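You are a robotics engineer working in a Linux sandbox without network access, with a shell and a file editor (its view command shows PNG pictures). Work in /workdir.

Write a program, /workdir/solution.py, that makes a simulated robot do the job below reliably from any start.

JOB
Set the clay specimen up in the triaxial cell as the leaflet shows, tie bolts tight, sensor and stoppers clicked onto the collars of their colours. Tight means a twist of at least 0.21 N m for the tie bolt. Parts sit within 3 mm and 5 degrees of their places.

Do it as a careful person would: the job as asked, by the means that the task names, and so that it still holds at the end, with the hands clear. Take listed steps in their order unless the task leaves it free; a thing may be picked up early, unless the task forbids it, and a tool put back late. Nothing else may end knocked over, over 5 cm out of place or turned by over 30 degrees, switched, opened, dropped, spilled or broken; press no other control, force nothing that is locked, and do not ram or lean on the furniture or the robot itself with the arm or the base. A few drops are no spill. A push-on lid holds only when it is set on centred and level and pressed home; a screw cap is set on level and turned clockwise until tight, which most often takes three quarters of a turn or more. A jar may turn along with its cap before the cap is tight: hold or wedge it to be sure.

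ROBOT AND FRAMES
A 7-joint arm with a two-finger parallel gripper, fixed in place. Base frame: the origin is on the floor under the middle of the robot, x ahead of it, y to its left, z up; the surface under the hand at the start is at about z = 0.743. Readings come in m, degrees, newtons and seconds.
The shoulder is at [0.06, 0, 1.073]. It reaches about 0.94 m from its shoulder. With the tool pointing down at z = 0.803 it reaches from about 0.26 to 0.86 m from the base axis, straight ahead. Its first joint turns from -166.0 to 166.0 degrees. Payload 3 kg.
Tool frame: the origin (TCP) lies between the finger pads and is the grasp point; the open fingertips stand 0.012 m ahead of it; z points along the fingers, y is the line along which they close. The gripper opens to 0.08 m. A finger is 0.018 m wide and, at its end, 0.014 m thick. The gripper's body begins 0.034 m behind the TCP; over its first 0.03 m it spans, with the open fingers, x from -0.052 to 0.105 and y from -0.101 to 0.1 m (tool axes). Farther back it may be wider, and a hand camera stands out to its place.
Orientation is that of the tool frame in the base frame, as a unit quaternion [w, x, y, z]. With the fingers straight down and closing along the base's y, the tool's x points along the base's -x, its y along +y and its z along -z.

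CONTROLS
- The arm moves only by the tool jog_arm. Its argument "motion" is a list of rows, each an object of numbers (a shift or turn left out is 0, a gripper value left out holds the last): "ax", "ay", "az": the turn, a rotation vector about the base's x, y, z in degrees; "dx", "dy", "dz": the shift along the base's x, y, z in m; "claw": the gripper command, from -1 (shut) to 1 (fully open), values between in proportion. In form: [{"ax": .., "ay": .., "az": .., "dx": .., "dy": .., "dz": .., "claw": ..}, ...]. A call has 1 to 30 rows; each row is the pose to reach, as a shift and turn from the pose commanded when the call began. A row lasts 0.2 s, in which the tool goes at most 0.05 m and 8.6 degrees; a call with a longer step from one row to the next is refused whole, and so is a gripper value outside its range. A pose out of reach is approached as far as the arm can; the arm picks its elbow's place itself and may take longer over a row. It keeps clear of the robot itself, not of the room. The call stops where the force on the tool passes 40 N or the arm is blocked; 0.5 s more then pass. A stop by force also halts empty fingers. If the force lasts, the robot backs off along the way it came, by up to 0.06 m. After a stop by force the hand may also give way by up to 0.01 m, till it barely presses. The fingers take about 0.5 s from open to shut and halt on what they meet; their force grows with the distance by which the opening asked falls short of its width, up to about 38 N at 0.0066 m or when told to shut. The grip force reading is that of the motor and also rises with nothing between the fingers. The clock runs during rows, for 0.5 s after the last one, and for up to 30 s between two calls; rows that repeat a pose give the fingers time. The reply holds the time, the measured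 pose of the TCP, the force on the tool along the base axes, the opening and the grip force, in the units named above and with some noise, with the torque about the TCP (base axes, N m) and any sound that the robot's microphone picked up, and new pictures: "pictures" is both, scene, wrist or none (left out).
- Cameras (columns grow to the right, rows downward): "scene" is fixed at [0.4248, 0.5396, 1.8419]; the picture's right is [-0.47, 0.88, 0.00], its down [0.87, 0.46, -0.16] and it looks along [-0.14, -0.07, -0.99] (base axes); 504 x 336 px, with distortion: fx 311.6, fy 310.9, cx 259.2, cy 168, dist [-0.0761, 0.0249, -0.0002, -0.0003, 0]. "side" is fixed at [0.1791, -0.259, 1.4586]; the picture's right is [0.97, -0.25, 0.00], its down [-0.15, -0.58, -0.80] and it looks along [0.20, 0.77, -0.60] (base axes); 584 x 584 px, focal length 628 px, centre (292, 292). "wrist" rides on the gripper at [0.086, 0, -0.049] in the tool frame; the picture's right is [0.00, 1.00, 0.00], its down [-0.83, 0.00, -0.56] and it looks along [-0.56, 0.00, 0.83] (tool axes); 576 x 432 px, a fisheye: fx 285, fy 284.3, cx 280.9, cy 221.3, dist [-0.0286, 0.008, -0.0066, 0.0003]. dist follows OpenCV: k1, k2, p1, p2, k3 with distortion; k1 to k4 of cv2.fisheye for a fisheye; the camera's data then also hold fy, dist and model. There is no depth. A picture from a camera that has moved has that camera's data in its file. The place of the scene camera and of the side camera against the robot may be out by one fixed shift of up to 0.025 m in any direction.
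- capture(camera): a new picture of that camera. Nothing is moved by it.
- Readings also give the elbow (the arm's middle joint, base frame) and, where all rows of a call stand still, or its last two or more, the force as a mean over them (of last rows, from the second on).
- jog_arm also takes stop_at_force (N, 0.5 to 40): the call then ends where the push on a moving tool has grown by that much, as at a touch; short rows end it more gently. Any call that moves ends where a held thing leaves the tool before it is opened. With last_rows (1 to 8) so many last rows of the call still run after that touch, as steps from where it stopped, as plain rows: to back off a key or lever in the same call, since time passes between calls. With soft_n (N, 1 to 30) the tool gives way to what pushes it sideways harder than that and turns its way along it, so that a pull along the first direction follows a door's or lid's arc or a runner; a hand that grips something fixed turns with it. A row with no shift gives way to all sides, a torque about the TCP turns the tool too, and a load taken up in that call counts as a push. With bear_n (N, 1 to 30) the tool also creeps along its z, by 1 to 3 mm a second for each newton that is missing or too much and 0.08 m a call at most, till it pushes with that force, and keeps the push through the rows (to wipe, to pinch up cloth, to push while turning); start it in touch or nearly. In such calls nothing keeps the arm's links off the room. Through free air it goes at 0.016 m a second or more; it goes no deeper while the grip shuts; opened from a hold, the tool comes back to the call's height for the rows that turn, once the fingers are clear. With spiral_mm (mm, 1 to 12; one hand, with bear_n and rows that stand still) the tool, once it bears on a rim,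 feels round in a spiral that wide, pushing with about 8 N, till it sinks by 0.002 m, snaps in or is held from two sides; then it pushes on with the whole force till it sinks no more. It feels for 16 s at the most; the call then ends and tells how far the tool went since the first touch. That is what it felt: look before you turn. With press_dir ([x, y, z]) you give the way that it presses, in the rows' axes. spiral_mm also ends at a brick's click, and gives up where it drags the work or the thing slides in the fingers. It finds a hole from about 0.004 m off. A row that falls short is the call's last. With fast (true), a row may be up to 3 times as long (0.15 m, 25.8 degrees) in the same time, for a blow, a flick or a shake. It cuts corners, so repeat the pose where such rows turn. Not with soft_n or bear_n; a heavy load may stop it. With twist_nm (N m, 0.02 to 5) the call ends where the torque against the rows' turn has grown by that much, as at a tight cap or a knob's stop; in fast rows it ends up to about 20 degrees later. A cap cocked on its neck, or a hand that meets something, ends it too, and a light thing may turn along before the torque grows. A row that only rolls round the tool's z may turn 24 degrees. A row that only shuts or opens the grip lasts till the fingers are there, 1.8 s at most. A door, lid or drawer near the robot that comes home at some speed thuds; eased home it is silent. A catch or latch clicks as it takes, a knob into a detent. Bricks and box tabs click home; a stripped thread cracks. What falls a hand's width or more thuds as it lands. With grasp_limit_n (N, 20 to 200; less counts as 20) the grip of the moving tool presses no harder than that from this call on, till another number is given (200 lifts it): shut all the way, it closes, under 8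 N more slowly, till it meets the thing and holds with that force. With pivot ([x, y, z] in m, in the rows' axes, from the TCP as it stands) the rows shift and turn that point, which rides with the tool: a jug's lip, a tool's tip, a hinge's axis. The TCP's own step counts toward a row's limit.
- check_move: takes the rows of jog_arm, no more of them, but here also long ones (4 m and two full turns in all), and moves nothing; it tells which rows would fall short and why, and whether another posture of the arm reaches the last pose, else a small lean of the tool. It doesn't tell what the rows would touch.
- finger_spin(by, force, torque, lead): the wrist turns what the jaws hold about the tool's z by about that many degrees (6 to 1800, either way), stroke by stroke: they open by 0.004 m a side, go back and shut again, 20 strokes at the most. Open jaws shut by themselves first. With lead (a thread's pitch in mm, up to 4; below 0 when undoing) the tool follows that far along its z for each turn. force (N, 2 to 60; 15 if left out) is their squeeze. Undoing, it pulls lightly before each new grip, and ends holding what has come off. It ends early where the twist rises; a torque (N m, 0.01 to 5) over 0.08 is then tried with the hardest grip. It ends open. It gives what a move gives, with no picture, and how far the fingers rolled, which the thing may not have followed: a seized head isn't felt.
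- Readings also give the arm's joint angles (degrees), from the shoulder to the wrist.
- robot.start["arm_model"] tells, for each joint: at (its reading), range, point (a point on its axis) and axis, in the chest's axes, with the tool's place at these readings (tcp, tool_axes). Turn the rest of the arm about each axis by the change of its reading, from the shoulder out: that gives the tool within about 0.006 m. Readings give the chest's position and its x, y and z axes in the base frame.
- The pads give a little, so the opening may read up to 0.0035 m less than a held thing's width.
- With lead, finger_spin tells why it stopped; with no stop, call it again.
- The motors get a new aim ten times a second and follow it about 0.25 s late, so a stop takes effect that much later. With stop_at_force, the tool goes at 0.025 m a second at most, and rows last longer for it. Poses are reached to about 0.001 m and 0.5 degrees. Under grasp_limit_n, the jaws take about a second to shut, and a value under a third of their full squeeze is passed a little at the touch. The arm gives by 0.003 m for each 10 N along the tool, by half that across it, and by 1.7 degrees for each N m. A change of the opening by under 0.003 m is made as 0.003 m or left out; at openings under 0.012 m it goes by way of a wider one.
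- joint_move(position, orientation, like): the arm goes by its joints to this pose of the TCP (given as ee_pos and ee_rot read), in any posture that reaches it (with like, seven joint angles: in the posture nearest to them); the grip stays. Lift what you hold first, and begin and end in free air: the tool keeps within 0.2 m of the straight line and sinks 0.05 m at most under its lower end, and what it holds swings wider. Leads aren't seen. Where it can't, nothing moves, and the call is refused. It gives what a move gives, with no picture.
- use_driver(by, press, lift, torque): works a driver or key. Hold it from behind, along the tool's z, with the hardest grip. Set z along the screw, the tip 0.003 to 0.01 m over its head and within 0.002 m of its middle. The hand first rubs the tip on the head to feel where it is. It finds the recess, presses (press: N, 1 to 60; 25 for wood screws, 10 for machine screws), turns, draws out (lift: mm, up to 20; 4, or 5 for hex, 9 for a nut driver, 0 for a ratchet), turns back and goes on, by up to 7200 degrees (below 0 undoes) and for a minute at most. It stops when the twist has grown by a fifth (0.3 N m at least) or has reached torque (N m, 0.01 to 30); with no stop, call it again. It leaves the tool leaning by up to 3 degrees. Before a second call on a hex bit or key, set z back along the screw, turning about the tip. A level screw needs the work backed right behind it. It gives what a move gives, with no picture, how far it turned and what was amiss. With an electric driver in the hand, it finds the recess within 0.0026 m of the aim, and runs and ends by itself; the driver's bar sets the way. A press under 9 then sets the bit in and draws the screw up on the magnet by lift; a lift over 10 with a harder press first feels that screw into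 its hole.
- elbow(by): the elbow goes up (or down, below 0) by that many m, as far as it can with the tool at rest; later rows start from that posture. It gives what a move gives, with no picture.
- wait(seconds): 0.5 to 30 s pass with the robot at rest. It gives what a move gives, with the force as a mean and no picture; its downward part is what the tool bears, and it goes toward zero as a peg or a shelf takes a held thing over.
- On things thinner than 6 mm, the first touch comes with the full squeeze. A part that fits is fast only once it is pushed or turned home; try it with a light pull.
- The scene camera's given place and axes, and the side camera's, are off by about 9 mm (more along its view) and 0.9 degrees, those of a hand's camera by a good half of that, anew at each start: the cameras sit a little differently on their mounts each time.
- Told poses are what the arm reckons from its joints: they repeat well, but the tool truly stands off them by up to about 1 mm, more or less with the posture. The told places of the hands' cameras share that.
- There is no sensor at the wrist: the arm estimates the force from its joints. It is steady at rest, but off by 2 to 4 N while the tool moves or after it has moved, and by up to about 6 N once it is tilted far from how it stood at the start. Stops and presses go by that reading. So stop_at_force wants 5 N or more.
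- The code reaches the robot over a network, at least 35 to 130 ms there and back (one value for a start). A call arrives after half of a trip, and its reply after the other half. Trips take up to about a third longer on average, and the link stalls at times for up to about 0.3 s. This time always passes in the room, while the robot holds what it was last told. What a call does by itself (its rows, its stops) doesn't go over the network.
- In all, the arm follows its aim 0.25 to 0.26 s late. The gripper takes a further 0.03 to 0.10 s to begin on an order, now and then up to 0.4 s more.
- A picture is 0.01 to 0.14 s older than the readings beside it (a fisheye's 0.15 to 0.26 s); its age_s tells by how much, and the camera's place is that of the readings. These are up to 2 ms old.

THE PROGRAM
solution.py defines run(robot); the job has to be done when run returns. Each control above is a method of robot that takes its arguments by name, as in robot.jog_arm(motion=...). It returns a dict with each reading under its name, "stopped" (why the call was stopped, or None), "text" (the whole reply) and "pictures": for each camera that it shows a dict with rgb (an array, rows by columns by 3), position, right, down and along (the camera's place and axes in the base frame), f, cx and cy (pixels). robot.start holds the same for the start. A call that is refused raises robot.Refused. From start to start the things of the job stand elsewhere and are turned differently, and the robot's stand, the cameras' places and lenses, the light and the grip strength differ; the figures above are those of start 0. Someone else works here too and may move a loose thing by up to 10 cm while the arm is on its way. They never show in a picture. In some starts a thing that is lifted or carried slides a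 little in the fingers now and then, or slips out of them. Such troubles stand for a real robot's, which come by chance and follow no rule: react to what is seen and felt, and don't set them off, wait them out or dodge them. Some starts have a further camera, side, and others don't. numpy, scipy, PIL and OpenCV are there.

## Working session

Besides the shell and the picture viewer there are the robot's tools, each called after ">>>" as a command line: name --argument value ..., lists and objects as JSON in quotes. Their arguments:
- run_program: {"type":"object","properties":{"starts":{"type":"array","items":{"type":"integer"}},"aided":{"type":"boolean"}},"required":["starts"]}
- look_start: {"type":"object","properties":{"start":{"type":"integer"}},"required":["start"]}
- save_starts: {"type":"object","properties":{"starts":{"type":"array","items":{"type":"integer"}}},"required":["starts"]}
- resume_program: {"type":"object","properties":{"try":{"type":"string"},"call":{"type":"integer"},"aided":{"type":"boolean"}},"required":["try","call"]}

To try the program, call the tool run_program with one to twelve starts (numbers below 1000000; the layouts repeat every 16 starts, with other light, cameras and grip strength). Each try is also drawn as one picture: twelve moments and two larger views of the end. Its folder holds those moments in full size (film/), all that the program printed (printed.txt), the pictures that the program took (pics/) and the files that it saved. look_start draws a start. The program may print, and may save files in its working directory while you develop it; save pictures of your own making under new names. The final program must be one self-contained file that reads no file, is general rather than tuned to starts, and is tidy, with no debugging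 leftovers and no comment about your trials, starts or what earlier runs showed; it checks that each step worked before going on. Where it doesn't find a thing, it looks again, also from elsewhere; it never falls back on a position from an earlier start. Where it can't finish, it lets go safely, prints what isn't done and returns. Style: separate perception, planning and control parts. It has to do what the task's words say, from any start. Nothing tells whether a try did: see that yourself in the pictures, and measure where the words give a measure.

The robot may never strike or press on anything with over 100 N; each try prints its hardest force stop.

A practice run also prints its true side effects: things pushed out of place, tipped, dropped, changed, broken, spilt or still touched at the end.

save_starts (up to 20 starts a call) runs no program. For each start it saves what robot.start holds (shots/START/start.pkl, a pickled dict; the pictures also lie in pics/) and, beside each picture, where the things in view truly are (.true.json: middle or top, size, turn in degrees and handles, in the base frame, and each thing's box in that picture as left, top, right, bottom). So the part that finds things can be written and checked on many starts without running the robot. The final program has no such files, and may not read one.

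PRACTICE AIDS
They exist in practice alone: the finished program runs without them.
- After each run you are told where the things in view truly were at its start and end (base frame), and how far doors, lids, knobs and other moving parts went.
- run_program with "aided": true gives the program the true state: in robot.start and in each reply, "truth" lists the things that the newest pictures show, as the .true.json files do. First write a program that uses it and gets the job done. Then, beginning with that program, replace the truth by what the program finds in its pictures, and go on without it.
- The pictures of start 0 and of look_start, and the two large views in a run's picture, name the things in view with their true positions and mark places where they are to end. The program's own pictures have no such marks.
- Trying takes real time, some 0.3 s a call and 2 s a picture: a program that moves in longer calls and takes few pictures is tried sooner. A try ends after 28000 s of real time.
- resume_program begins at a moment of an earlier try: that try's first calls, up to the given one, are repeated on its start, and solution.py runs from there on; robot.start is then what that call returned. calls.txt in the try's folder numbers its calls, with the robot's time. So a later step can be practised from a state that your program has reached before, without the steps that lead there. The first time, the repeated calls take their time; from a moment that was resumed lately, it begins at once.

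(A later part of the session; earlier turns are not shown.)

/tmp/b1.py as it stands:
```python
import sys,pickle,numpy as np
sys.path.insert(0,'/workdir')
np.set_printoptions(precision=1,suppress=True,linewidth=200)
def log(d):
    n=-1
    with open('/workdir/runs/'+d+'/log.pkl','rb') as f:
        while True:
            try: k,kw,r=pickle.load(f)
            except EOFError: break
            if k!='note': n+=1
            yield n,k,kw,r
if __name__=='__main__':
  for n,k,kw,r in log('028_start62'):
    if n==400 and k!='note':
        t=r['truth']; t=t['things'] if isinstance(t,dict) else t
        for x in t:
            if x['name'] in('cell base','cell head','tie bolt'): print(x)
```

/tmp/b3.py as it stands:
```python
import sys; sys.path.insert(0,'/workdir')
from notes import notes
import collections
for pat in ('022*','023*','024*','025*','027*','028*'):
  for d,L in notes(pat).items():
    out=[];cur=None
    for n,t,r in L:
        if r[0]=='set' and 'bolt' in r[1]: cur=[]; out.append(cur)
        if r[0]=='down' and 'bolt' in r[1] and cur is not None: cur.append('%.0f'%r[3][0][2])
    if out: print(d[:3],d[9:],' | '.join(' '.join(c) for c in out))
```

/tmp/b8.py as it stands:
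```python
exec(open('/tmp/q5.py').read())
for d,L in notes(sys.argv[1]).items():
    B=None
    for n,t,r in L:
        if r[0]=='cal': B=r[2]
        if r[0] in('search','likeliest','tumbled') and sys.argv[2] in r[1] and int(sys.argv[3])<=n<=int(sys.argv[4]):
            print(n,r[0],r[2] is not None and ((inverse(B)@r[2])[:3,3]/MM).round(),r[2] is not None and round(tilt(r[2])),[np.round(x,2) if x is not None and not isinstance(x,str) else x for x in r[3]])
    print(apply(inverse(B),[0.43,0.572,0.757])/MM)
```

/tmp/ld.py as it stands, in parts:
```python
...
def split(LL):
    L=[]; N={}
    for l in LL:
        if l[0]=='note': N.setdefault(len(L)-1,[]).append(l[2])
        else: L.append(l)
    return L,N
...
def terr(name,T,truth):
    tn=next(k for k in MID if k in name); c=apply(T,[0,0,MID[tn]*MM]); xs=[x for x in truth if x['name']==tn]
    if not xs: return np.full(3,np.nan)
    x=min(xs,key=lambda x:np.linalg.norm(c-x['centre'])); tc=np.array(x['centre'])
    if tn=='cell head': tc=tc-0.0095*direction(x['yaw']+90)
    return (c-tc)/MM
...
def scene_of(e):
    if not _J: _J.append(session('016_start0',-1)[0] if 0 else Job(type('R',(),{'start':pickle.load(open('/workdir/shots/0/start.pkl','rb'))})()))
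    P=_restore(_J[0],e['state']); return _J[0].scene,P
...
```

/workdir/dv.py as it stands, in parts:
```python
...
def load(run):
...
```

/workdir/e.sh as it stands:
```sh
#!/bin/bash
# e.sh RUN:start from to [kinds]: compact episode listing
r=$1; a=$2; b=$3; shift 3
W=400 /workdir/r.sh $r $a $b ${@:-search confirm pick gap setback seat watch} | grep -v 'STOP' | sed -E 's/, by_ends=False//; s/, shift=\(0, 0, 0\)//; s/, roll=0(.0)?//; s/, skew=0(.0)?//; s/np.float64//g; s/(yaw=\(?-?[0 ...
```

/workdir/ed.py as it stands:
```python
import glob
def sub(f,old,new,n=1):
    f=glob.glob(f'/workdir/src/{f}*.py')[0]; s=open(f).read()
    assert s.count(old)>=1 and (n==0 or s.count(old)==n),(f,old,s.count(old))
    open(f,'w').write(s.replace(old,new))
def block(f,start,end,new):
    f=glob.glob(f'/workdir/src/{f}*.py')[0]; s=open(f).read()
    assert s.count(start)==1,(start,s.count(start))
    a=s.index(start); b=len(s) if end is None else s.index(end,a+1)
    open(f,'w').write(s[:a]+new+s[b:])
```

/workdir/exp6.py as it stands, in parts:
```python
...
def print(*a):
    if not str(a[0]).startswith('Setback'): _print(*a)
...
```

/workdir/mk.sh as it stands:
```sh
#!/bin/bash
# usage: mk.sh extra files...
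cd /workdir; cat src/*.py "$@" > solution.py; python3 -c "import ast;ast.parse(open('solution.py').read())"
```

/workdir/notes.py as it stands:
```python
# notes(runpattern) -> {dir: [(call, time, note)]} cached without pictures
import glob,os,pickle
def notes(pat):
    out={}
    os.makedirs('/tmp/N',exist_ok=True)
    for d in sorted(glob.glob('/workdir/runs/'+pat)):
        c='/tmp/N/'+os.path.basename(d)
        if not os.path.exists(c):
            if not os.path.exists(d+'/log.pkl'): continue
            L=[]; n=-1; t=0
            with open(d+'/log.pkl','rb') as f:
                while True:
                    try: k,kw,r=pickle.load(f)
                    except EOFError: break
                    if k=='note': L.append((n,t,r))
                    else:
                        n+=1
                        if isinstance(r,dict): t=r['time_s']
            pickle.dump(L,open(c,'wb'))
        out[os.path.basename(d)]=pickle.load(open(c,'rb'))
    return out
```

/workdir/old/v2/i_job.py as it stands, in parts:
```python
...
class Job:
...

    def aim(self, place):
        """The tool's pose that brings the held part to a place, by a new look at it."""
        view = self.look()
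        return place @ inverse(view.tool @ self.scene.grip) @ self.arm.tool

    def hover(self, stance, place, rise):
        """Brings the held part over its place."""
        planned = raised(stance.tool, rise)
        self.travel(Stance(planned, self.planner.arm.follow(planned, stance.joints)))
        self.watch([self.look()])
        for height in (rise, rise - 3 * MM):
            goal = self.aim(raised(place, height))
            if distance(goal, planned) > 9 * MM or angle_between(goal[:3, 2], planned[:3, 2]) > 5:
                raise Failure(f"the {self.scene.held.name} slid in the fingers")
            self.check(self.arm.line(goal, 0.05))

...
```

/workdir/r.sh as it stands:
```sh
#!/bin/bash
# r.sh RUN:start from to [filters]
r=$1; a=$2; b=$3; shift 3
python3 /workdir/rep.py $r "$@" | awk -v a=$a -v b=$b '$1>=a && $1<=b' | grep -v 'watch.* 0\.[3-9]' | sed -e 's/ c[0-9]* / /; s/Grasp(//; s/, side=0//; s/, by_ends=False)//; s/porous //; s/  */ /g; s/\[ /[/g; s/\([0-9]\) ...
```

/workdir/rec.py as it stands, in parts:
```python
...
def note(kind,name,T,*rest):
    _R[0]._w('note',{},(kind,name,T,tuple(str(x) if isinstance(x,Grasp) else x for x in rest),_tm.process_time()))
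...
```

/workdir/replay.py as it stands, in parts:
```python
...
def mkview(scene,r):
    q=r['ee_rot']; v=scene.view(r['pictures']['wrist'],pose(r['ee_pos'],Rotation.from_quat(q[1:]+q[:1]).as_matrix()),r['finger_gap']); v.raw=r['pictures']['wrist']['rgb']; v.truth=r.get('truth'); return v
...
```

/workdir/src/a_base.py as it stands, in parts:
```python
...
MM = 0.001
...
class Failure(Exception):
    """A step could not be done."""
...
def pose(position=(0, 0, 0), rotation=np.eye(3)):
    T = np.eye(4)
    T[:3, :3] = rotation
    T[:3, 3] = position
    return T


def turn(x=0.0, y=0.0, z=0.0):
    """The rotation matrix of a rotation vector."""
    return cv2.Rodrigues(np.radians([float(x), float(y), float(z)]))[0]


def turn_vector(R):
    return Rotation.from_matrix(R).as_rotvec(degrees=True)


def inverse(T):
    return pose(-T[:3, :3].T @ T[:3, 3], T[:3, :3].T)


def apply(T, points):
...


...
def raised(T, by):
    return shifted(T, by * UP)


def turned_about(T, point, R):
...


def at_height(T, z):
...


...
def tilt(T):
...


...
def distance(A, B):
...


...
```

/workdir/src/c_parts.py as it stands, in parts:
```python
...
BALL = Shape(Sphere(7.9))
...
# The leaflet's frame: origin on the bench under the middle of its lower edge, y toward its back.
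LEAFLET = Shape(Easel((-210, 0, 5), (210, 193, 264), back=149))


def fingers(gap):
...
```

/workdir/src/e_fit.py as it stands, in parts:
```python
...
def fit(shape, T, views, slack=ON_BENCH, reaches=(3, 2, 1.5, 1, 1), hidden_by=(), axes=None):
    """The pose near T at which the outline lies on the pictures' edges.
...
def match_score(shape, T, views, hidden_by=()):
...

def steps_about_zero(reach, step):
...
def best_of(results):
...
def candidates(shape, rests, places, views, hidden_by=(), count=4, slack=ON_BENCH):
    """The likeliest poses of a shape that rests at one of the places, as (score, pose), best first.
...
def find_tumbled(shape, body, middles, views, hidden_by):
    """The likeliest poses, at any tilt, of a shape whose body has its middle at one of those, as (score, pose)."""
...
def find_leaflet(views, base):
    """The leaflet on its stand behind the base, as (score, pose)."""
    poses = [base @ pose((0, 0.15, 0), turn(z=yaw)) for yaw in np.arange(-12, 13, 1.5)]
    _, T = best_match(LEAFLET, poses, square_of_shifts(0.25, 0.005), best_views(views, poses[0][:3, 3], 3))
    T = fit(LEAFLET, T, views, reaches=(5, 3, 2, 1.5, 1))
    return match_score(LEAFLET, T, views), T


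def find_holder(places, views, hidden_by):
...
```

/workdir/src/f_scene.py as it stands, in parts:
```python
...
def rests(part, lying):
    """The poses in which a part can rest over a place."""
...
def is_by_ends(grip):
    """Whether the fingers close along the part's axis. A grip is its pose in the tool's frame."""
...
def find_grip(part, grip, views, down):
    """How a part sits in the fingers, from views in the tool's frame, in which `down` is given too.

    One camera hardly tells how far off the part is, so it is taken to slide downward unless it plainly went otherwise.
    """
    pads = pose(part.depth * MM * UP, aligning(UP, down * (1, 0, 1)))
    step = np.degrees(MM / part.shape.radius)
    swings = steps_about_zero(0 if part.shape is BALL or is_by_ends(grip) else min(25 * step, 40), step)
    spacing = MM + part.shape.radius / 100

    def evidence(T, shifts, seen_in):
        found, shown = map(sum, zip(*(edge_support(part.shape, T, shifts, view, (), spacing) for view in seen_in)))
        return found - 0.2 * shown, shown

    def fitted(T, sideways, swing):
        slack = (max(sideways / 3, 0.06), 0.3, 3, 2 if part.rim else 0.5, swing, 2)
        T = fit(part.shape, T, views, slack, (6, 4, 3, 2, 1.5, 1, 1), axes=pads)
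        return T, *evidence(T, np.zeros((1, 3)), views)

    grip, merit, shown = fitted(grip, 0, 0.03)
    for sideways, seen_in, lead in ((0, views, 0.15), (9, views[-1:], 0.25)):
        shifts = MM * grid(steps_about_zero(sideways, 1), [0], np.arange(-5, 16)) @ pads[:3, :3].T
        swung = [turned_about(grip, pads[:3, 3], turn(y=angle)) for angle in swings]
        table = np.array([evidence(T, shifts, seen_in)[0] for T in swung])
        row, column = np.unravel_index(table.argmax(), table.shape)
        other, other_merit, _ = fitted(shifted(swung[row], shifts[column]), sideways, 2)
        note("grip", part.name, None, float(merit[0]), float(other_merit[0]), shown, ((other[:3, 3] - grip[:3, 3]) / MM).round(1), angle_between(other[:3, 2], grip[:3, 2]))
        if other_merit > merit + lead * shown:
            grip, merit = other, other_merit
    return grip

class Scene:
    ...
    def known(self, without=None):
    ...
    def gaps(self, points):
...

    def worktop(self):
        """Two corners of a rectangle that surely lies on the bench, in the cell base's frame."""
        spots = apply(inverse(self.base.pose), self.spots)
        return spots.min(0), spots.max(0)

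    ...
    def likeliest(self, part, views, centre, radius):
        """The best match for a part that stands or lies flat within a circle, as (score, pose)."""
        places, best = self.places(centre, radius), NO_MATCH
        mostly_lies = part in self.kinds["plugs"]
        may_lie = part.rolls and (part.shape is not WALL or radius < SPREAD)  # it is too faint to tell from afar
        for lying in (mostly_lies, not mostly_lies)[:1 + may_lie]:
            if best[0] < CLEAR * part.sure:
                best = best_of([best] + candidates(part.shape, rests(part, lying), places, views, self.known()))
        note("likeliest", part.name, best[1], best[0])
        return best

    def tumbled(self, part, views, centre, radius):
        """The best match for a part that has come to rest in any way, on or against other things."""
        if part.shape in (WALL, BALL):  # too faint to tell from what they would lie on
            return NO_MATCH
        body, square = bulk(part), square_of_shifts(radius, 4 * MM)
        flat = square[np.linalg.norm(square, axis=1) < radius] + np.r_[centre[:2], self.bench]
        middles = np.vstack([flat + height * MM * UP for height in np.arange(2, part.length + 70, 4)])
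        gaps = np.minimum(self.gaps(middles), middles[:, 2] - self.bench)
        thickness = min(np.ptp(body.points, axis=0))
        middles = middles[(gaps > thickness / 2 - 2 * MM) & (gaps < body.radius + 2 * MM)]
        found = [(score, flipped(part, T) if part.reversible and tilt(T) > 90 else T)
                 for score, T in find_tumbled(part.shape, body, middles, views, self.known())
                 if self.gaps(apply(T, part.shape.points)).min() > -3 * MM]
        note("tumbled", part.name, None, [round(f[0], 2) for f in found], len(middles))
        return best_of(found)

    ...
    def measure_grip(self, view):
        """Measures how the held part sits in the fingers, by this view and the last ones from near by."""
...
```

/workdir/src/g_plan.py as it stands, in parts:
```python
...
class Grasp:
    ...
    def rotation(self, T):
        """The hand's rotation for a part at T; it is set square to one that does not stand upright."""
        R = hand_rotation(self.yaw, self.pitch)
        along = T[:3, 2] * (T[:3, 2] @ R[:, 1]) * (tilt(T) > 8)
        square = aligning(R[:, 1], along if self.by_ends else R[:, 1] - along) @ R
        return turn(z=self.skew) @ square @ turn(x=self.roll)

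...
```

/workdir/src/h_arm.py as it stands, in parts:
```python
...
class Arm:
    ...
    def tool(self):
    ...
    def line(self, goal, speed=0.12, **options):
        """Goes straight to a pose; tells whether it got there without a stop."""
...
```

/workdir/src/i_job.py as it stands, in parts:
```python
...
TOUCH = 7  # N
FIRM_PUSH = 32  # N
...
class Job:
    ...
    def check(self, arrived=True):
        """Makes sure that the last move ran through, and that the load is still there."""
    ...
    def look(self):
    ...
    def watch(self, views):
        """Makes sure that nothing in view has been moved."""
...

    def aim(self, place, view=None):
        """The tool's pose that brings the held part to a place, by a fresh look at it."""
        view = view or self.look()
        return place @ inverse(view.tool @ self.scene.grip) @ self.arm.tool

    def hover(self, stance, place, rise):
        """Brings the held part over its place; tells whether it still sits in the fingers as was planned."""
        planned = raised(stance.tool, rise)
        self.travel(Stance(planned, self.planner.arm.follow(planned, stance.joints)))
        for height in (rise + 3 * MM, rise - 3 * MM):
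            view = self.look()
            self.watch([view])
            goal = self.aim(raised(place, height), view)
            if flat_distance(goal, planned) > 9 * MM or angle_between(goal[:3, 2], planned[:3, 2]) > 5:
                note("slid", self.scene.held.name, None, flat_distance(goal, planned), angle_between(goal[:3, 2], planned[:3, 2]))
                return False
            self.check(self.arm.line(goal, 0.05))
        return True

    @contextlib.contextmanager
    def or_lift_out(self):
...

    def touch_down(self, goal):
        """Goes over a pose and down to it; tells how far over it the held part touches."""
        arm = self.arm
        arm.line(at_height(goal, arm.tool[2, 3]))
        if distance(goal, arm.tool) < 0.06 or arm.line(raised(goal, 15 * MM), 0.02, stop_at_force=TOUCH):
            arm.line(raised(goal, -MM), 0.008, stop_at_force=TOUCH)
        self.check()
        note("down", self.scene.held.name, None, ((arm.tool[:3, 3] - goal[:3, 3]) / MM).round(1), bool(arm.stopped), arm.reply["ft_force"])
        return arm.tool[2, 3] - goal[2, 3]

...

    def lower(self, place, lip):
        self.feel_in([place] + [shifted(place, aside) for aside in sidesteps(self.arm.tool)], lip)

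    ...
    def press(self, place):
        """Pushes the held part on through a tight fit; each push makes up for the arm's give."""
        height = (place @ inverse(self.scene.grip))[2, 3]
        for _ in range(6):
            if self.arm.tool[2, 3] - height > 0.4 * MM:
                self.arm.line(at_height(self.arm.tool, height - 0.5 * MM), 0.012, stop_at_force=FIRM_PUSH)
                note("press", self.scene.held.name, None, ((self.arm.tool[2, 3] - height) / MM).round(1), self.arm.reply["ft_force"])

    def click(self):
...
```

```bash
cd /workdir && mkdir -p /tmp/V && cat > /tmp/v0.py <<'E'
# cache survey pictures + the first full state for each run
import sys,pickle,os,glob
sys.path.insert(0,'/workdir')
for d in sorted(glob.glob('/workdir/runs/%s'%sys.argv[1])):
    o='/tmp/V/'+os.path.basename(d)
    if os.path.exists(o) or not os.path.exists(d+'/log.pkl'): continue
    pics=[]; cal=None; st=None; more=[]
    with open(d+'/log.pkl','rb') as f:
        while True:
            try: k,kw,r=pickle.load(f)
            except EOFError: break
            if k=='note':
                if r[0]=='cal' and cal is None: cal=r[2]
                if r[0]=='step' and r[3][0]['things']['blue stopper'][2]: st=r[3][0]; break
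            elif k!='start' and isinstance(r,dict) and 'wrist' in (r.get('pictures') or {}): (pics if cal is None else more).append(r)
    if st and pics: pickle.dump(dict(pics=pics,more=more,cal=cal,state=st),open(o,'wb'))
E
python3 /tmp/v0.py '02[2-9]*'; ls /tmp/V | wc -l; cat > /tmp/v1.py <<'E'
exec(open('/tmp/ld.py').read())
def surveys(pat='*',part=(0,1)):
    seen=set()
    for f in sorted(glob.glob('/tmp/V/'+pat)):
        k=f.split('start')[1]
        if k in seen: continue
        seen.add(k)
        if len(seen)%part[1]!=part[0]: continue
        e=pickle.load(open(f,'rb')); S,N=scene_of(e)
        for r in e['pics']:
            for p in r['pictures'].values(): p['rgb']=cv2.imdecode(p['rgb'],1)
        yield int(k),S,N,[mkview(S,r) for r in e['pics']],e
if sys.argv[0].endswith('v1.py'):
  for k,S,N,views,e in surveys():
    o=[]
    for sh in (-2,-1,0,1,2):
        T=fit(LEAFLET,S.leaflet.pose@pose((sh*0.084,0,0)),views,reaches=(5,3,2,1.5,1)); o.append(match_score(LEAFLET,T,views))
    print(k,np.round(o,2),end=' | ')
E
timeout 550 python3 /tmp/v1.py
```

```text
62
10 [0.47 0.48 0.83 0.51 0.38] | 11 [0.46 0.43 0.84 0.48 0.33] | 12 [0.47 0.43 0.75 0.58 0.39] | 13 [0.45 0.45 0.86 0.49 0.38] | 14 [0.51 0.49 0.89 0.56 0.45] | 15 [0.44 0.83 0.54 0.41 0.43] | 6 [0.46 0.44 0.85 0.53 0.36] | 8 [0.43 0.44 0.79 0.47 0.31] | 0 [0.44 0.45 0.8  0.53 0.39] | 1 [0.41 0.36 0.7  0.44 0.33] | 3 [0.45 0.39 0.78 0.47 0.45] | 5 [0.43 0.42 0.75 0.5  0.43] | 32 [0.41 0.43 0.76 0.48 0.35] | 33 [0.44 0.39 0.76 0.48 0.35] | 34 [0.48 0.46 0.9  0.57 0.37] | 35 [0.49 0.43 0.85 0.52 0.46] | 36 [0.48 0.41 0.79 0.52 0.37] | 37 [0.42 0.43 0.76 0.48 0.43] | 38 [0.47 0.45 0.82 0.57 0.38] | 39 [0.47 0.45 0.78 0.53 0.39] | 40 [0.44 0.44 0.76 0.43 0.28] | 41 [0.51 0.45 0.84 0.59 0.42] | 43 [0.45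 0.45 0.83 0.49 0.36] | 44 [0.47 0.44 0.82 0.56 0.39] | 45 [0.48 0.46 0.89 0.55 0.38] | 46 [0.46 0.44 0.79 0.5  0.42] | 47 [0.46 0.44 0.83 0.52 0.41] | 48 [0.43 0.43 0.79 0.46 0.35] | 49 [0.47 0.43 0.8  0.51 0.37] | 50 [0.47 0.43 0.79 0.54 0.37] | 51 [0.43 0.43 0.75 0.5  0.43] | 52 [0.42 0.39 0.79 0.53 0.41] | 53 [0.46 0.44 0.83 0.54 0.45] | 54 [0.45 0.43 0.81 0.54 0.35] | 55 [0.44 0.41 0.79 0.52 0.4 ] | 56 [0.45 0.45 0.86 0.5  0.28] | 57 [0.52 0.46 0.85 0.56 0.41] | 59 [0.44 0.42 0.8  0.51 0.36] | 60 [0.44 0.84 0.57 0.39 0.42] | 61 [0.46 0.43 0.86 0.55 0.39] | 62 [0.47 0.46 0.84 0.52 0.42] | 63 [0.43 0.43 0.86 0.54 0.38] | 64 [0.37 0.44 0.84 0.59 0.41] | 65 [0.45 0.4  0.81 0.49 0.34] | 66 [0.49 0.45 0.8  0.56 0.38] | 67 [0.49 0.47 0.82 0.53 0.45] | 68 [0.45 0.43 0.82 0.57 0.42] | 69 [0.46 0.45 0.76 0.52 0.45] | 70 [0.49 0.45 0.76 0.54 0.36] | 71 [0.43 0.43 0.81 0.51 0.4 ] | 72 [0.43 0.45 0.85 0.5  0.31] | 
```

```bash
cd /workdir && python3 - <<'E'
from ed import *
sub('e_','''    T = fit(LEAFLET, T, views, reaches=(5, 3, 2, 1.5, 1))
    return match_score(LEAFLET, T, views), T
''','''    T = fit(LEAFLET, T, views, reaches=(5, 3, 2, 1.5, 1))
    fits = [fit(LEAFLET, T @ pose((panels * PANEL, 0, 0)), views, reaches=(5, 3, 2, 1.5, 1)) for panels in range(-3, 4)]
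    return best_of((match_score(LEAFLET, T, views), T) for T in fits)
''')
sub('e_','''"""The leaflet on its stand behind the base, as (score, pose)."""''','''"""The leaflet on its stand behind the base, as (score, pose). Its panels' borders look much like its sides."""''')
sub('c_p','''back=149))
''','''back=149))
PANEL = 84 * MM  # the width of one of its pictures
''')
sub('f_','''                best = best_of([best] + candidates(part.shape, rests(part, lying), places, views, self.known()))
''','''                found = candidates(part.shape, rests(part, lying), places, views, self.known())
                best = best_of([best] + [(score, T) for score, T in found if self.has_room(part, T)])
''')
sub('f_','''                 for score, T in find_tumbled(part.shape, body, middles, views, self.known())
                 if self.gaps(apply(T, part.shape.points)).min() > -3 * MM]
''','''                 for score, T in find_tumbled(part.shape, body, middles, views, self.known()) if self.has_room(part, T)]
''')
sub('f_','''    def worktop(self):''','''    def has_room(self, part, T):
        """Whether a part can be at T without reaching into something else."""
        return self.gaps(apply(T, part.shape.points)).min() > -3 * MM

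    def worktop(self):''')
E
./mk.sh rec.py; python3 /tmp/lint.py
cat > /tmp/v2.py <<'E'
exec(open('/tmp/ld.py').read())
for f in sorted(glob.glob('/tmp/V/*')):
    e=pickle.load(open(f,'rb')); S,N=scene_of(e); tr=[x for r in e['pics']+e['more'] for x in r.get('truth') or []]
    if not tr: continue
    bad=[(p.name,terr(p.name,p.pose,tr).round()) for p in S.parts if p.pose is not None and not np.linalg.norm(terr(p.name,p.pose,tr))<7]
    if bad or len(e['more'])>16: print(f[7:],len(e['more']),bad)
E
python3 /tmp/v2.py; cat > /tmp/v3.py <<'E'
# would has_room reject true 'likeliest' finds?
exec(open('/tmp/q5.py').read())
for pat in ('024*','025*','027*','028*','029*'):
  for d,L in notes(pat).items():
    for n,t,r in L:
        if r[0]=='step': st=r[3][0]
        if r[0]=='likeliest' and r[2] is not None and st['things']['blue stopper'][2]:
            S,N=scene_of(dict(state=st)); p=N[r[1]]; p.pose=None
            g=S.gaps(apply(r[2],p.shape.points)).min()/MM
            if g<-3 and r[3][0]>1.2*p.sure: print(d[1:3],d[9:],n,r[1][-8:],round(r[3][0],2),round(g),end=' | ')
E
python3 /tmp/v3.py
```

```text
undefined STATE 2461
022_start10 17 []
022_start11 20 []
022_start12 17 []
022_start13 20 []
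022_start14 17 []
022_start15 23 []
022_start6 20 []
022_start8 17 []
023_start0 18 []
023_start1 21 []
023_start3 24 []
023_start5 21 []
024_start33 17 []
024_start34 20 []
024_start35 20 []
024_start36 17 []
024_start37 17 []
024_start38 20 []
024_start39 23 []
025_start40 17 []
025_start41 23 []
025_start43 20 []
025_start44 17 []
025_start45 20 []
025_start46 17 []
025_start47 20 []
025_start49 17 []
025_start50 20 []
026_start51 21 []
026_start52 21 []
026_start53 25 []
026_start54 21 []
026_start55 17 []
026_start56 17 []
026_start57 29 []
026_start59 21 []
027_start51 21 []
027_start52 21 []
027_start53 21 []
027_start54 21 []
027_start55 17 []
027_start56 17 []
027_start57 29 []
027_start59 21 []
028_start60 21 [('pressure sensor', array([-260.,  -73.,   10.]))]
028_start61 21 []
028_start62 21 []
028_start63 25 []
028_start64 17 []
028_start65 17 []
028_start66 21 []
028_start67 17 []
029_start60 21 [('pressure sensor', array([-260.,  -74.,   10.]))]
029_start62 21 []
029_start66 21 []
029_start68 21 []
029_start69 21 []
029_start70 17 []
029_start71 17 []
029_start72 17 []
25 40 363 ous disc 0.5 -7 | 25 41 1112 e bolt 3 0.58 -4 | 25 41 1213 g piston 0.45 -4 | 25 43 144 specimen 0.63 -3 | 25 43 162 g piston 0.61 -6 | 25 43 643 e bolt 2 0.49 -13 | 25 45 541 p platen 0.5 -8 | 25 47 364 ous disc 0.49 -5 | 25 47 802 e sensor 0.52 -4 | 25 47 817 e sensor 0.56 -5 | 25 47 851 e sensor 0.51 -5 | 25 47 858 e sensor 0.52 -4 | 25 47 894 e sensor 0.48 -4 | 25 47 901 e sensor 0.5 -5 | 25 47 936 e sensor 0.54 -5 | 25 47 943 e sensor 0.55 -5 | 25 48 199 specimen 0.55 -5 | 25 48 248 specimen 0.53 -5 | 25 49 701 g piston 0.42 -9 | 25 49 847 e sensor 0.5 -8 | 25 49 888 e sensor 0.47 -8 | 25 49 971 e sensor 0.49 -5 | 25 49 1008 e sensor 0.54 -4 | 25 50 333 ell wall 0.28 -14 | 27 51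 94 ous disc 0.73 -4 | 27 52 456 e bolt 1 0.6 -5 | 27 52 563 e bolt 3 0.72 -5 | 27 54 729 e bolt 1 0.56 -8 | 27 54 747 e bolt 1 0.69 -8 | 27 54 747 e bolt 1 0.56 -8 | 27 54 894 e bolt 2 0.53 -4 | 27 54 1011 e bolt 3 0.58 -5 | 27 54 1029 e bolt 3 0.57 -4 | 27 57 331 ous disc 0.76 -4 | 27 57 708 e bolt 3 0.7 -5 | 27 57 762 e bolt 3 0.61 -5 | 29 60 640 e sensor 0.66 -3 | 29 60 653 e sensor 0.5 -4 | 29 60 671 e sensor 0.59 -4 | 29 60 671 e sensor 0.48 -4 | 29 60 685 e sensor 0.52 -4 | 29 60 702 e sensor 0.56 -5 | 29 60 702 e sensor 0.51 -4 | 29 60 717 e sensor 0.48 -3 | 29 60 734 e sensor 0.58 -5 | 29 60 766 e sensor 0.54 -6 | 29 60 766 e sensor 0.44 -5 | 29 60 781 e sensor 0.42 -4 | 29 60 801 e sensor 0.63 -5 | 29 60 801 e sensor 0.43 -4 | 29 60 836 e sensor 0.61 -4 | 29 60 849 e sensor 0.44 -5 | 29 60 866 e sensor 0.65 -4 | 29 60 866 e sensor 0.44 -5 | 29 62 93 ous disc 0.55 -3 | 
```

```bash
cd /workdir && ./e.sh 29:66 255 440 search pick gap set park slid down seat setback 'in hand' | cut -c1-120 | awk '!/in hand/ || (++k%3==1)' | head -70; echo; ./e.sh 29:69 255 320 pick down seat setback base
```

```text
257 t524 pick tie bolt 1 yaw=(30), pitch=-10, hold=168.5, [22 50 -1 64 -1 76 -9]
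264 t536 gap tie bolt 1 0.0273 22.7
266 t539 SB tie bolt 1 slipped out of the fingers
275 t556 search tie bolt 1 err [0.2 0.1 1.2] tilt 3.4/3 0.854 parts holder
279 t563 seat cell head err [-0.3 0.1 0.5] tilt 0.1/0 yaw -0.3 0.86 [0.1 0.5 0.7] 0.404
279 t563 step set the tie bolt 1 in 
285 t577 pick tie bolt 1 yaw=(45), pitch=0, hold=168.5, c [20 41 -0 81 0 58 -25]
292 t590 gap tie bolt 1 0.0273 22.7
295 t594 set tie bolt 1 None
295 t594 park tie bolt 1 [0.74 0.26 0.74] [24 40 -4 83 3 57 94]
305 t612 down tie bolt 1 [-0 0.1 34.9] True [0.8, 0.5, -0.3]
310 t620 down tie bolt 1 [0.3 -0.3 35.1] True [1.0, 0.9, -1.2]
315 t628 down tie bolt 1 [0.4 -0.1 35.6] True [0.8, 0.2, -1.1]
320 t635 down tie bolt 1 [0.3 -0.1 35.4] True [1.1, -0.7, -0.4]
325 t643 down tie bolt 1 [-0.6 -0.4 35.6] True [0.1, 1.2, 1.2]
330 t651 down tie bolt 1 [-0.3 0.3 35.6] True [0.6, 1.3, 0.7]
335 t658 down tie bolt 1 [0.5 -0.3 35.5] True [-0.2, 0.3, 0.0]
340 t666 down tie bolt 1 [-0.1 0.4 35.6] True [0.8, 0.5, -0.9]
345 t674 down tie bolt 1 [-0.1 0.2 34.7] True [1.4, 0.6, 0.0]
350 t681 down tie bolt 1 [-0.2 -0.4 34.7] True [-0.1, -0.7, 2.0]
355 t689 down tie bolt 1 [0.3 0.2 34.6] True [-1.2, -1.1, 0.8]
360 t697 down tie bolt 1 [0 -0.1 34.9] True [0.7, 1.6, -1.0]
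365 t704 down tie bolt 1 [0.1 -0.4 34.7] True [1.1, -0.4, 0.0]
370 t712 down tie bolt 1 [0.5 0.5 34.7] True [0.2, 0.8, 0.1]
375 t720 down tie bolt 1 [0 0.1 34.6] True [0.8, 0.3, 0.0]
380 t727 down tie bolt 1 [0.1 -0.2 34.3] True [-0.2, 1.0, -1.0]
385 t735 down tie bolt 1 [0.4 0.3 34.4] True [0.6, 1.0, 0.1]
390 t743 down tie bolt 1 [-0.2 -0.3 34.4] True [0.6, 0.2, 0.4]
393 t747 SB tie bolt 1 did not go down
393 t747 park tie bolt 1 [0.74 0.26 0.74] [21 39 -0 85 -0 54 89]
403 t766 down tie bolt 1 [0.2 0.2 -0.2] False [0.9, 1.9, -0.5]
410 t779 seat cell head err [-0.4 0.2 0.3] tilt 0.2/0 yaw -0.3 0.865 [0.4 1.1 0.5] 0.369
410 t779 step set the tie bolt 1 in 
416 t794 pick tie bolt 1 yaw=(75), pitch=-10, hold=168.5, [23 45 -0 73 -8 68 -49]
423 t807 gap tie bolt 1 0.0275 23.2
426 t812 set tie bolt 1 [43 46 -0 73 -0 52 -177]
436 t830 down tie bolt 1 [-0.4 -0 -1.6] False [-0.2, 0.0, 0.5]
440 t842 down tie bolt 1 [-0.2 -0.2 0.2] True [-0.6, 1.0, 0.6]

271 t519 down tie bolt 1 [0.7 0.3 -0.5] False [1.2, 0.6, -1.9]
275 t531 down tie bolt 1 [0.1 0.5 0.2] False [0.7, -0.6, 0.2]
282 t547 base cell base err [1.4 1.2 0.2] tilt 0.0/0 yaw 0.1 0.873 moved [0.6 -0.1 -0 ] 0.0
282 t547 seat tie bolt 1 err [-1.3 -0.2 -0 ] tilt 3.0/3 0.715 [-1.5 2.2 4.6] 2.99
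282 t547 SB tie bolt 1 does not sit right
286 t555 base cell base err [1 1.2 0.2] tilt 0.0/0 yaw 0.2 0.857 moved [-0.4 0 -0 ] 0.0
286 t555 seat cell head err [0.2 0.8 0.1] tilt 0.1/0 yaw -0.1 0.842 [-0.7 0.1 0.9] 0.23
295 t571 pick tie bolt 1 yaw=(45), pitch=0, hold=168.5, c [74 40 0 79 0 61 29]
317 t611 down tie bolt 1 [0.2 0.1 -1.2] False [0.7, 1.5, 0.2]
```

```bash
cd /workdir && cat > /tmp/b2.py <<'E'
from b1 import *
a,b_=int(sys.argv[2]),int(sys.argv[3])
for n,k,kw,r in log(sys.argv[1]):
    if not a<=n<=b_: continue
    if k=='note':
        if r[0]=='in hand': print('   est mid-ee',1000*(r[2][:3,3]+0.088*r[2][:3,2])-e,'lean',np.degrees(r[2][:2,2]),round(r[3][0],2))
        if r[0]=='confirm': print('   confirm lean',np.degrees(r[2][:2,2]))
        continue
    t=r['truth']; e=np.array(r['ee_pos'])*1000
    b=min((x for x in t if x['name']=='tie bolt'),key=lambda x:np.linalg.norm(np.array(x['centre'][:2])-e[:2]/1000))
    c=np.array(b['centre'])*1000
    print(n,k[:5],e,c-e,b['tilt'],r['ft_force'],bool(r['stopped']),r['gripper_force'])
E
cd /tmp; python3 b2.py 029_start66 288 306; echo; python3 b2.py 029_start69 253 277
```

```text
288 jog_a [743.1 250.3 956.1] [  -3.1    3.7 -127.1] 3 [0.4, 0.8, -1.3] False 0.0
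   confirm lean [ 2.2 -2.6]
289 jog_a [743.1 250.3 916.6] [ -3.1   3.7 -87.6] 3 [0.1, 1.2, -0.3] False 0.0
290 jog_a [743.1 250.3 917. ] [ -3.1   3.7 -88. ] 3 [0.0, 1.1, -0.4] False 0.1
   confirm lean [ 2.2 -2.5]
291 jog_a [743.7 250.2 916.3] [ -3.7   3.8 -87.3] 3 [1.0, 1.0, -0.5] False 0.0
292 jog_a [743.7 250.5 916.5] [ -3.7   3.5 -87.5] 3 [1.2, 0.9, -0.6] False 22.7
293 jog_a [743.7 250.5 916.5] [ -3.7   3.5 -87.5] 3 [1.2, 1.1, -0.6] False 22.8
   est mid-ee [ -0.1   0.1 -86.5] lean [-0.1 -0.2] -1.0
294 jog_a [745.7 247.9 964.4] [ -3.7   3.1 -87.4] 3 [-0.1, 1.2, -2.8] False 22.7
295 jog_a [745.7 247.9 964.1] [ -3.7   3.1 -87.1] 3 [-0.1, 1.3, -2.7] False 23.8
   est mid-ee [ -0.8   0.8 -87.1] lean [-0.4  0.1] 0.56
296 jog_a [745.4 248.2 984. ] [ -3.4   2.8 -87. ] 3 [-0.4, 0.8, -2.2] False 22.5
297 joint [ 688.8  227.  1012. ] [ -2.8   3.  -87. ] 3 [1.4, 0.6, -1.1] False 22.5
298 joint [735.7 256.5 985.1] [  4.3   1.5 -87.1] 3 [-0.5, 0.3, -1.5] False 23.0
299 jog_a [735.6 256.4 985.1] [  4.4   1.6 -87.1] 3 [-0.4, 0.3, -1.5] False 22.6
   est mid-ee [  1.3   0.6 -87.3] lean [0.2 0.1] 0.5
300 jog_a [735.7 256.8 968.4] [  4.3   1.2 -87.4] 3 [0.9, -0.8, -1.8] False 22.7
301 jog_a [735.8 256.9 968.2] [  4.2   1.1 -87.2] 3 [1.0, -0.9, -2.1] False 23.0
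   est mid-ee [  0.4   0.2 -87. ] lean [-0.3 -0.1] 0.6
302 jog_a [737.6 257.6 961.1] [  4.4   1.4 -87.1] 3 [1.6, 0.3, -1.4] False 23.2
303 jog_a [737.6 257.6 961.4] [  4.4   1.4 -87.4] 3 [1.5, 0.4, -1.5] False 23.5
   est mid-ee [ -0.1   0.3 -86.8] lean [-0.6 -0.2] 0.56
304 jog_a [737.3 257.  961.3] [  3.7   2.  -87.3] 3 [1.1, 0.5, -1.6] False 23.2
305 jog_a [738.1 257.5 951.5] [  2.9   1.5 -87.5] 2 [0.8, 0.5, -0.3] True 23.2
306 jog_a [738.1 257.5 951.5] [  2.9   1.5 -87.5] 2 [0.9, 0.5, -0.3] False 23.1
   est mid-ee [ -1.    0.4 -86.2] lean [ 0.  -0.2] 0.57

253 jog_a [504.8 633.2 921.9] [ -0.8  -2.2 -85.9] 1 [-0.5, 0.0, -0.7] False 0.1
254 jog_a [504.8 633.2 922.3] [ -0.8  -2.2 -86.3] 1 [-0.3, 0.0, -0.4] False 0.2
   confirm lean [1.1 1.2]
255 jog_a [505.1 632.8 921.6] [ -1.1  -1.8 -85.6] 1 [1.0, 0.5, -0.9] False 0.1
256 jog_a [505.1 632.9 921.6] [ -1.1  -1.9 -85.6] 2 [1.1, 0.6, -1.1] False 28.1
257 jog_a [505.1 632.9 921.6] [ -1.1  -1.9 -85.6] 2 [1.3, 0.6, -1.4] False 28.2
   est mid-ee [ -1.8  -0.3 -86.4] lean [ 0.9 -0.3] -1.0
258 jog_a [505.4 633.5 968.7] [ -1.4  -2.5 -85.7] 2 [0.8, 0.7, -2.0] False 27.9
259 jog_a [505.5 633.6 969. ] [ -1.5  -1.6 -86. ] 2 [0.8, 0.8, -2.2] False 27.9
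   est mid-ee [ -1.9  -0.9 -85.9] lean [ 0.9 -0. ] 0.65
260 jog_a [505.6 633.8 989. ] [ -1.6  -1.8 -86. ] 2 [1.2, 1.3, -2.2] False 27.8
261 joint [ 447.9  552.1 1033.2] [ -0.9  -2.1 -86.2] 2 [0.0, 1.7, -1.2] False 28.0
262 joint [ 390.   470.  1077.2] [ -1.   -2.  -85.2] 2 [-0.8, 0.8, -1.4] False 27.9
263 joint [ 328.8  583.6 1094.3] [  2.2  -0.6 -86.3] 1 [1.0, -0.2, -1.4] False 28.0
264 joint [ 266.8  697.2 1111.4] [ -0.8   0.8 -85.4] 1 [1.5, 0.7, -0.5] False 28.0
265 jog_a [ 266.8  697.2 1111.2] [ -0.8   0.8 -86.2] 1 [1.8, 0.6, -0.7] False 28.4
   est mid-ee [ -0.3   1.7 -86. ] lean [ 0.1 -0.5] 0.6
266 jog_a [ 267.   697.1 1094.4] [ -1.   -0.1 -86.4] 1 [-0.7, 0.7, -2.0] False 28.2
267 jog_a [ 266.9  697.1 1094.7] [ -0.9  -0.1 -85.7] 1 [-0.4, 0.8, -1.7] False 27.8
   est mid-ee [ -1.1   0.9 -86.3] lean [ 0.8 -0.4] 0.6
268 jog_a [ 266.3  697.2 1088.1] [ -0.3  -0.2 -86.1] 0 [0.9, 0.8, -1.3] False 27.6
269 jog_a [ 266.4  697.2 1088.2] [ -0.4  -0.2 -86.2] 0 [0.8, 0.7, -1.4] False 28.4
   est mid-ee [  0.3   0.5 -86.1] lean [ 0.  -0.1] 0.6
270 jog_a [ 266.5  697.2 1087.9] [  0.5  -0.2 -85.9] 0 [0.4, 0.9, -1.3] False 27.9
271 jog_a [ 267.   697.8 1068.8] [  1.   -0.8 -85.8] 1 [1.2, 0.6, -1.9] False 28.1
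272 jog_a [ 266.1  698.1 1068.9] [  0.9  -1.1 -85.9] 1 [1.6, 0.5, -2.5] False 27.9
   est mid-ee [  0.5  -0.9 -86.4] lean [-0.2  0.4] 0.6
273 jog_a [ 266.   697.8 1068.8] [  1.    0.2 -85.8] 0 [1.2, 0.7, -2.3] False 27.7
274 jog_a [267.  697.9 952.1] [  1.    0.1 -86.1] 0 [0.9, 1.3, -1.4] False 28.4
275 jog_a [266.4 698.5 937.9] [  1.6  -3.5 -81.9] 2 [0.7, -0.6, 0.2] False 27.9
276 jog_a [266.2 698.3 937. ] [  1.8  -2.3 -81. ] 3 [0.8, -0.6, -0.2] False 0.1
277 jog_a [265.4 697.8 977. ] [   2.6   -1.8 -121. ] 3 [0.4, -0.8, -0.1] False 0.0
```

```bash
cd /workdir && cat > /tmp/v4.py <<'E'
exec(open('/tmp/ld.py').read())
e=pickle.load(open('/tmp/V/029_start69','rb')); M=[]
for r in e['pics']+e['more']:
    p=r['pictures']['wrist']; q=r['ee_rot']
    T=pose(r['ee_pos'],Rotation.from_quat(q[1:]+q[:1]).as_matrix()); C=pose(p['position'],Rotation.from_matrix(np.array([p['right'],p['down'],p['along']]).T).as_matrix())
    M.append(inverse(T)@C)
print(q,p['right'],np.std([m[:3,3]/MM for m in M],0),np.std([turn_vector(m[:3,:3]@M[0][:3,:3].T) for m in M],0))
E
python3 /tmp/v4.py; for a in "027_start51 disc 90 96" "027_start57 disc 325 335" "027_start52 3 555 565" "027_start54 1 740 750" "027_start57 3 700 710"; do python3 /tmp/b8.py $a | grep -v '^\[' | sed 's/np.float64//g' | cut -c1-100; done; python3 /tmp/b3.py | tail -0; sed -i "s/('022\*','023\*','024\*','025\*','027\*','028\*')/sys.argv[1:]/" /tmp/b3.py; python3 /tmp/b3.py '029*'
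```

```text
[-0.002, 0.017, 1.0, 0.0] [0.034 0.999 0.003] [0.135 0.128 0.149] [0.104 0.085 0.052]
94 likeliest [215.  16.  -0.] 0 [(0.73)]
94 tumbled False False [array([0.89, 0.09, 0.46]), np.int64(67132)]
94 search [215.  16.   7.] 23 [(0.89), None]
331 likeliest [251.  37.   0.] 0 [(0.76)]
331 tumbled False False [array([0.88, 0.72]), np.int64(74944)]
331 search [251.  37.   6.] 24 [(0.88), None]
563 likeliest [269.  24.   3.] 86 [(0.72)]
563 tumbled False False [array([0.78]), np.int64(83531)]
563 search [266.  23.  13.] 90 [(0.78), None]
747 likeliest [209.  26.   3.] 86 [(0.69)]
747 likeliest [208.  26.   3.] 86 [(0.56)]
747 tumbled False False [array([0.24]), np.int64(10765)]
747 search [208.  26.   3.] 86 [(0.56), None]
708 likeliest [375.  71.   3.] 86 [(0.7)]
708 tumbled False False [array([], dtype=float64), np.int64(57670)]
708 search [375.  71.   3.] 86 [(0.7), None]
029 60 -1 0 | -1 -0 | -1 0
029 62 -0 0 | -1 0 | -1 0
029 66 35 35 36 35 36 36 36 36 35 35 35 35 35 35 35 34 34 34 -0 | -2 0 | -1 0 | -1 0
029 68 -1 1 | -1 0 | -1 0
029 69 -0 0 | -1 0 | -1 0 | -1 1
029 70 -1 0 | -1 0 | -1 0
029 71 -1 1 | -1 0 | -1 0
029 72 -1 1 | -2 1 | -0 1Exception ignored on flushing sys.stdout:
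BrokenPipeError: [Errno 32] Broken pipe
```

```bash
cd /workdir && python3 - <<'E'
from ed import *
sub('f_','''                best = best_of([best] + [(score, T) for score, T in found if self.has_room(part, T)])
''','''                best = best_of([best] + [(score if self.has_room(part, T) else 0.7 * score, T) for score, T in found])
''')
sub('g_','''        along = T[:3, 2] * (T[:3, 2] @ R[:, 1]) * (tilt(T) > 8)
''','''        along = T[:3, 2] * (T[:3, 2] @ R[:, 1])
''')
sub('f_','''    swings = steps_about_zero(0 if part.shape is BALL or is_by_ends(grip) else min(25 * step, 40), step)
''','''    most = 0 if part.shape is BALL or is_by_ends(grip) else min(25 * step, 40)
    swings = [turn(y=angle) for angle in steps_about_zero(most, step)]
    cants = [turn(x=angle) for angle in steps_about_zero(4, step)]
''')
sub('f_','''    for sideways, seen_in, lead in ((0, views, 0.15), (9, views[-1:], 0.25)):
''','''    for turns, sideways, seen_in, lead in ((cants, 0, views, 0.15), (swings, 0, views, 0.15),
                                           (swings, 9, views[-1:], 0.25)):
''')
sub('f_','''[turned_about(grip, pads[:3, 3], turn(y=angle)) for angle in swings]''','''[turned_about(grip, pads[:3, 3], R) for R in turns]''')
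block('i_','    def aim(self','    def hover(self','''    def aim(self, place):
        """The tool's pose that brings the held part to a place."""
        return place @ inverse(self.scene.grip)

''')
sub('i_','''            view = self.look()
            self.watch([view])
            goal = self.aim(raised(place, height), view)
''','''            self.watch([self.look()])
            goal = self.aim(raised(place, height))
''')
sub('i_','''            self.check(self.arm.line(goal, 0.05))
        return True
''','''            self.check(self.arm.line(goal, 0.05))
        self.look()
        return True
''')
block('i_','    def touch_down(self','    def lower(self','''    def height_over(self, place):
        return self.arm.tool[2, 3] - self.aim(place)[2, 3]

    def touch_down(self, place):
        """Brings the held part over a place, and down to it or till it touches."""
        arm, goal = self.arm, self.aim(place)
        arm.line(at_height(goal, arm.tool[2, 3]))
        if distance(goal, arm.tool) < 0.06 or arm.line(raised(goal, 15 * MM), 0.02, stop_at_force=TOUCH):
            arm.line(raised(goal, -MM), 0.008, stop_at_force=TOUCH)
        self.check()
        note("down", self.scene.held.name, None, ((arm.tool[:3, 3] - goal[:3, 3]) / MM).round(1), bool(arm.stopped), arm.reply["ft_force"])

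    def feel_in(self, places, lip, lift=5 * MM):
        """Lowers the held part to one place after another till it sinks in; gives that place."""
        for place in places:
            self.touch_down(place)
            if self.height_over(place) > lip:
                self.look()  # it may only have slid down in the fingers
            if self.height_over(place) <= lip:
                return place
            self.check(self.arm.line(raised(self.arm.tool, lift), 0.04))
            self.look()
        raise Failure(f"the {self.scene.held.name} did not go down")

''')
sub('i_','''        height = (place @ inverse(self.scene.grip))[2, 3]
        for _ in range(6):
            if self.arm.tool[2, 3] - height > 0.4 * MM:
                self.arm.line(at_height(self.arm.tool, height - 0.5 * MM), 0.012, stop_at_force=FIRM_PUSH)
                note("press", self.scene.held.name, None, ((self.arm.tool[2, 3] - height) / MM).round(1), self.arm.reply["ft_force"])
''','''        for _ in range(6):
            if self.height_over(place) > 0.4 * MM:
                self.arm.line(raised(self.arm.tool, -self.height_over(place) - 0.5 * MM), 0.012, stop_at_force=FIRM_PUSH)
                note("press", self.scene.held.name, None, (self.height_over(place) / MM).round(1), self.arm.reply["ft_force"])
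''')
E
./mk.sh rec.py; python3 /tmp/lint.py
cat > /tmp/g1.py <<'E'
# replay in-hand tracking of an episode with the current find_grip: run, from call (after take), to call
exec(open('/tmp/ld.py').read()); sys.path.insert(0,'/tmp')
from b1 import log
np.set_printoptions(precision=1,suppress=True)
S=None; last=None; out=[]
for n,k,kw,r in log(sys.argv[1]):
    if k!='note':
        if isinstance(r,dict) and r.get('pictures'): last=r
        continue
    if r[0]=='step': st=r[3][0]
    if r[0]=='in hand' and sys.argv[2] in r[1]:
        p=last['pictures']['wrist']
        if p['rgb'].ndim<3: p['rgb']=cv2.imdecode(p['rgb'],1)
        if r[3][0]==-1:
            S,N=scene_of(dict(state=st)); part=N[r[1]]; v=mkview(S,last); S.held,S.glances,S.grip=part,[],inverse(v.tool)@r[2]; part.pose=None; c=0; print('\n',n,r[1],end=': ')
        elif (c:=c+1)<5:
            v=mkview(S,last); S.measure_grip(v); T=v.tool@S.grip
            print('%.1f>%.1f'%(np.linalg.norm(terr(r[1],r[2],last['truth'])),np.linalg.norm(terr(r[1],T,last['truth']))),end=' ')
E
python3 /tmp/g1.py 029_start66 '' > /tmp/o1.txt & python3 /tmp/g1.py 029_start69 '' | tr '\n' '|'; wait; cat /tmp/o1.txt | tr '\n' '|'
```

```text
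undefined STATE 2465
long 2285 121
| 73 lower porous disc: 0.2>0.2 0.6>0.6 0.6>0.6 0.8>0.8 | 103 clay specimen: 0.8>0.8 1.0>1.0 1.5>1.5 1.5>1.5 | 132 upper porous disc: 0.5>0.6 0.8>0.8 0.7>0.7 0.4>0.4 | 161 top platen: 0.4>0.4 1.1>1.1 0.9>0.9 0.1>0.1 | 190 cell wall: 1.2>1.2 1.4>1.4 1.4>1.4 1.4>1.4 | 222 cell head: 0.3>0.3 0.7>0.7 0.4>0.4 0.6>0.6 | 257 tie bolt 1: 0.8>0.8 1.1>1.1 1.2>1.2 0.9>0.9 | 303 tie bolt 1: 4.3>3.9 1.9>2.5 2.1>3.7 2.4>4.0 | 342 tie bolt 2: 2.0>2.0 0.9>0.9 1.0>1.0 1.0>1.0 | 381 tie bolt 3: 0.7>0.7 0.8>0.8 1.0>1.0 1.0>0.9 | 517 loading piston: 0.3>0.3 0.9>0.9 0.5>0.5 1.1>1.1 | 553 steel ball: 2.3>2.3 2.3>2.2 2.0>2.0 2.1>2.1 | 588 blue stopper: 1.2>1.2 0.5>0.5 0.9>0.9 0.8>0.8 | 628 pressure sensor: 0.3>0.3 1.3>1.3 1.0>1.0 0.9>0.9 | 664 pressure sensor: 1.3>1.3 0.7>0.7 0.9>0.9 0.8>0.9 | 706 red stopper: 1.5>1.5 1.5>1.5 1.4>1.4 1.7>1.7 | 740 red stopper: 0.6>0.6 1.1>1.1 1.1>1.1 0.5>0.5 | 77 lower porous disc: 0.8>0.8 1.3>1.3 1.3>1.3 0.7>0.7 | 108 clay specimen: 0.5>0.5 0.5>0.5 0.4>0.4 0.7>0.7 | 139 upper porous disc: 0.4>0.4 0.5>0.5 0.7>0.7 0.4>0.4 | 170 top platen: 0.2>0.2 0.8>0.8 0.9>0.9 0.6>0.6 | 201 cell wall: 0.9>0.9 1.2>1.2 1.0>1.0 1.0>1.0 | 232 cell head: 1.0>1.0 0.6>0.6 0.8>0.8 1.1>1.1 | 265 tie bolt 1: | 293 tie bolt 1: 3.7>1.3 3.3>1.2 3.9>1.2 4.6>1.2 | 424 tie bolt 1: 2.8>2.8 2.0>2.0 1.5>1.5 0.8>0.8 | 461 tie bolt 2: 0.2>0.2 0.5>0.5 0.2>0.2 0.4>0.4 | 500 tie bolt 3: 0.6>0.6 1.0>1.0 0.8>0.8 0.8>0.9 | 631 loading piston: 2.8>0.7 2.5>0.4 1.6>0.7 2.4>0.5 | 669 steel ball: 1.1>1.1 0.9>0.9 1.0>1.0 1.1>1.1 | 700 blue stopper: 1.0>1.0 0.8>0.8 0.6>0.9 0.8>1.1 | 736 blue stopper: 0.8>0.8 0.9>0.9 0.9>0.9 0.9>0.9 | 781 pressure sensor: 0.6>0.6 0.8>0.8 0.5>0.5 0.3>0.3 | 819 pressure sensor: 0.4>0.4 0.8>0.9 0.7>0.7 0.5>0.6 | 863 red stopper: 0.4>0.4 0.8>0.8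 1.2>1.2 1.3>1.3 
```

```bash
cd /workdir && python3 - <<'E'
from ed import *
sub('i_','''            if self.height_over(place) > 0.4 * MM:
                self.arm.line(raised(self.arm.tool, -self.height_over(place) - 0.5 * MM), 0.012, stop_at_force=FIRM_PUSH)
''','''            if (height := self.height_over(place)) > 0.4 * MM:
                self.arm.line(raised(self.arm.tool, -height - 0.5 * MM), 0.012, stop_at_force=FIRM_PUSH)
''')
E
./mk.sh rec.py; python3 /tmp/lint.py
(timeout 550 python3 plansim.py 'range(0,16,2)' | cut -c1-50 > /tmp/o1.txt &) ; timeout 550 python3 plansim.py 'range(1,16,2)' | cut -c1-50; sleep 10; cat /tmp/o1.txt
```

```text
undefined STATE 2465
1 37s parked ['wall', 'stopper'] z88/120 y-199/-22
3 28s parked [] z97/120 y-146/-176 n3 | z88/111 y-
5 27s parked ['sensor', 'stopper'] z97/120 y-158/-
7 20s parked [] z92/120 y-139/-203 n3 | z90/111 y-
9 48s parked ['wall', 'sensor', 'stopper'] z90/120
11 34s parked ['sensor'] z92/120 y-140/-158 n3 | z
13 34s parked ['stopper', 'sensor'] z89/120 y-122/
15 20s parked [] z94/120 y-138/-159 n4 | z79/111 y
```

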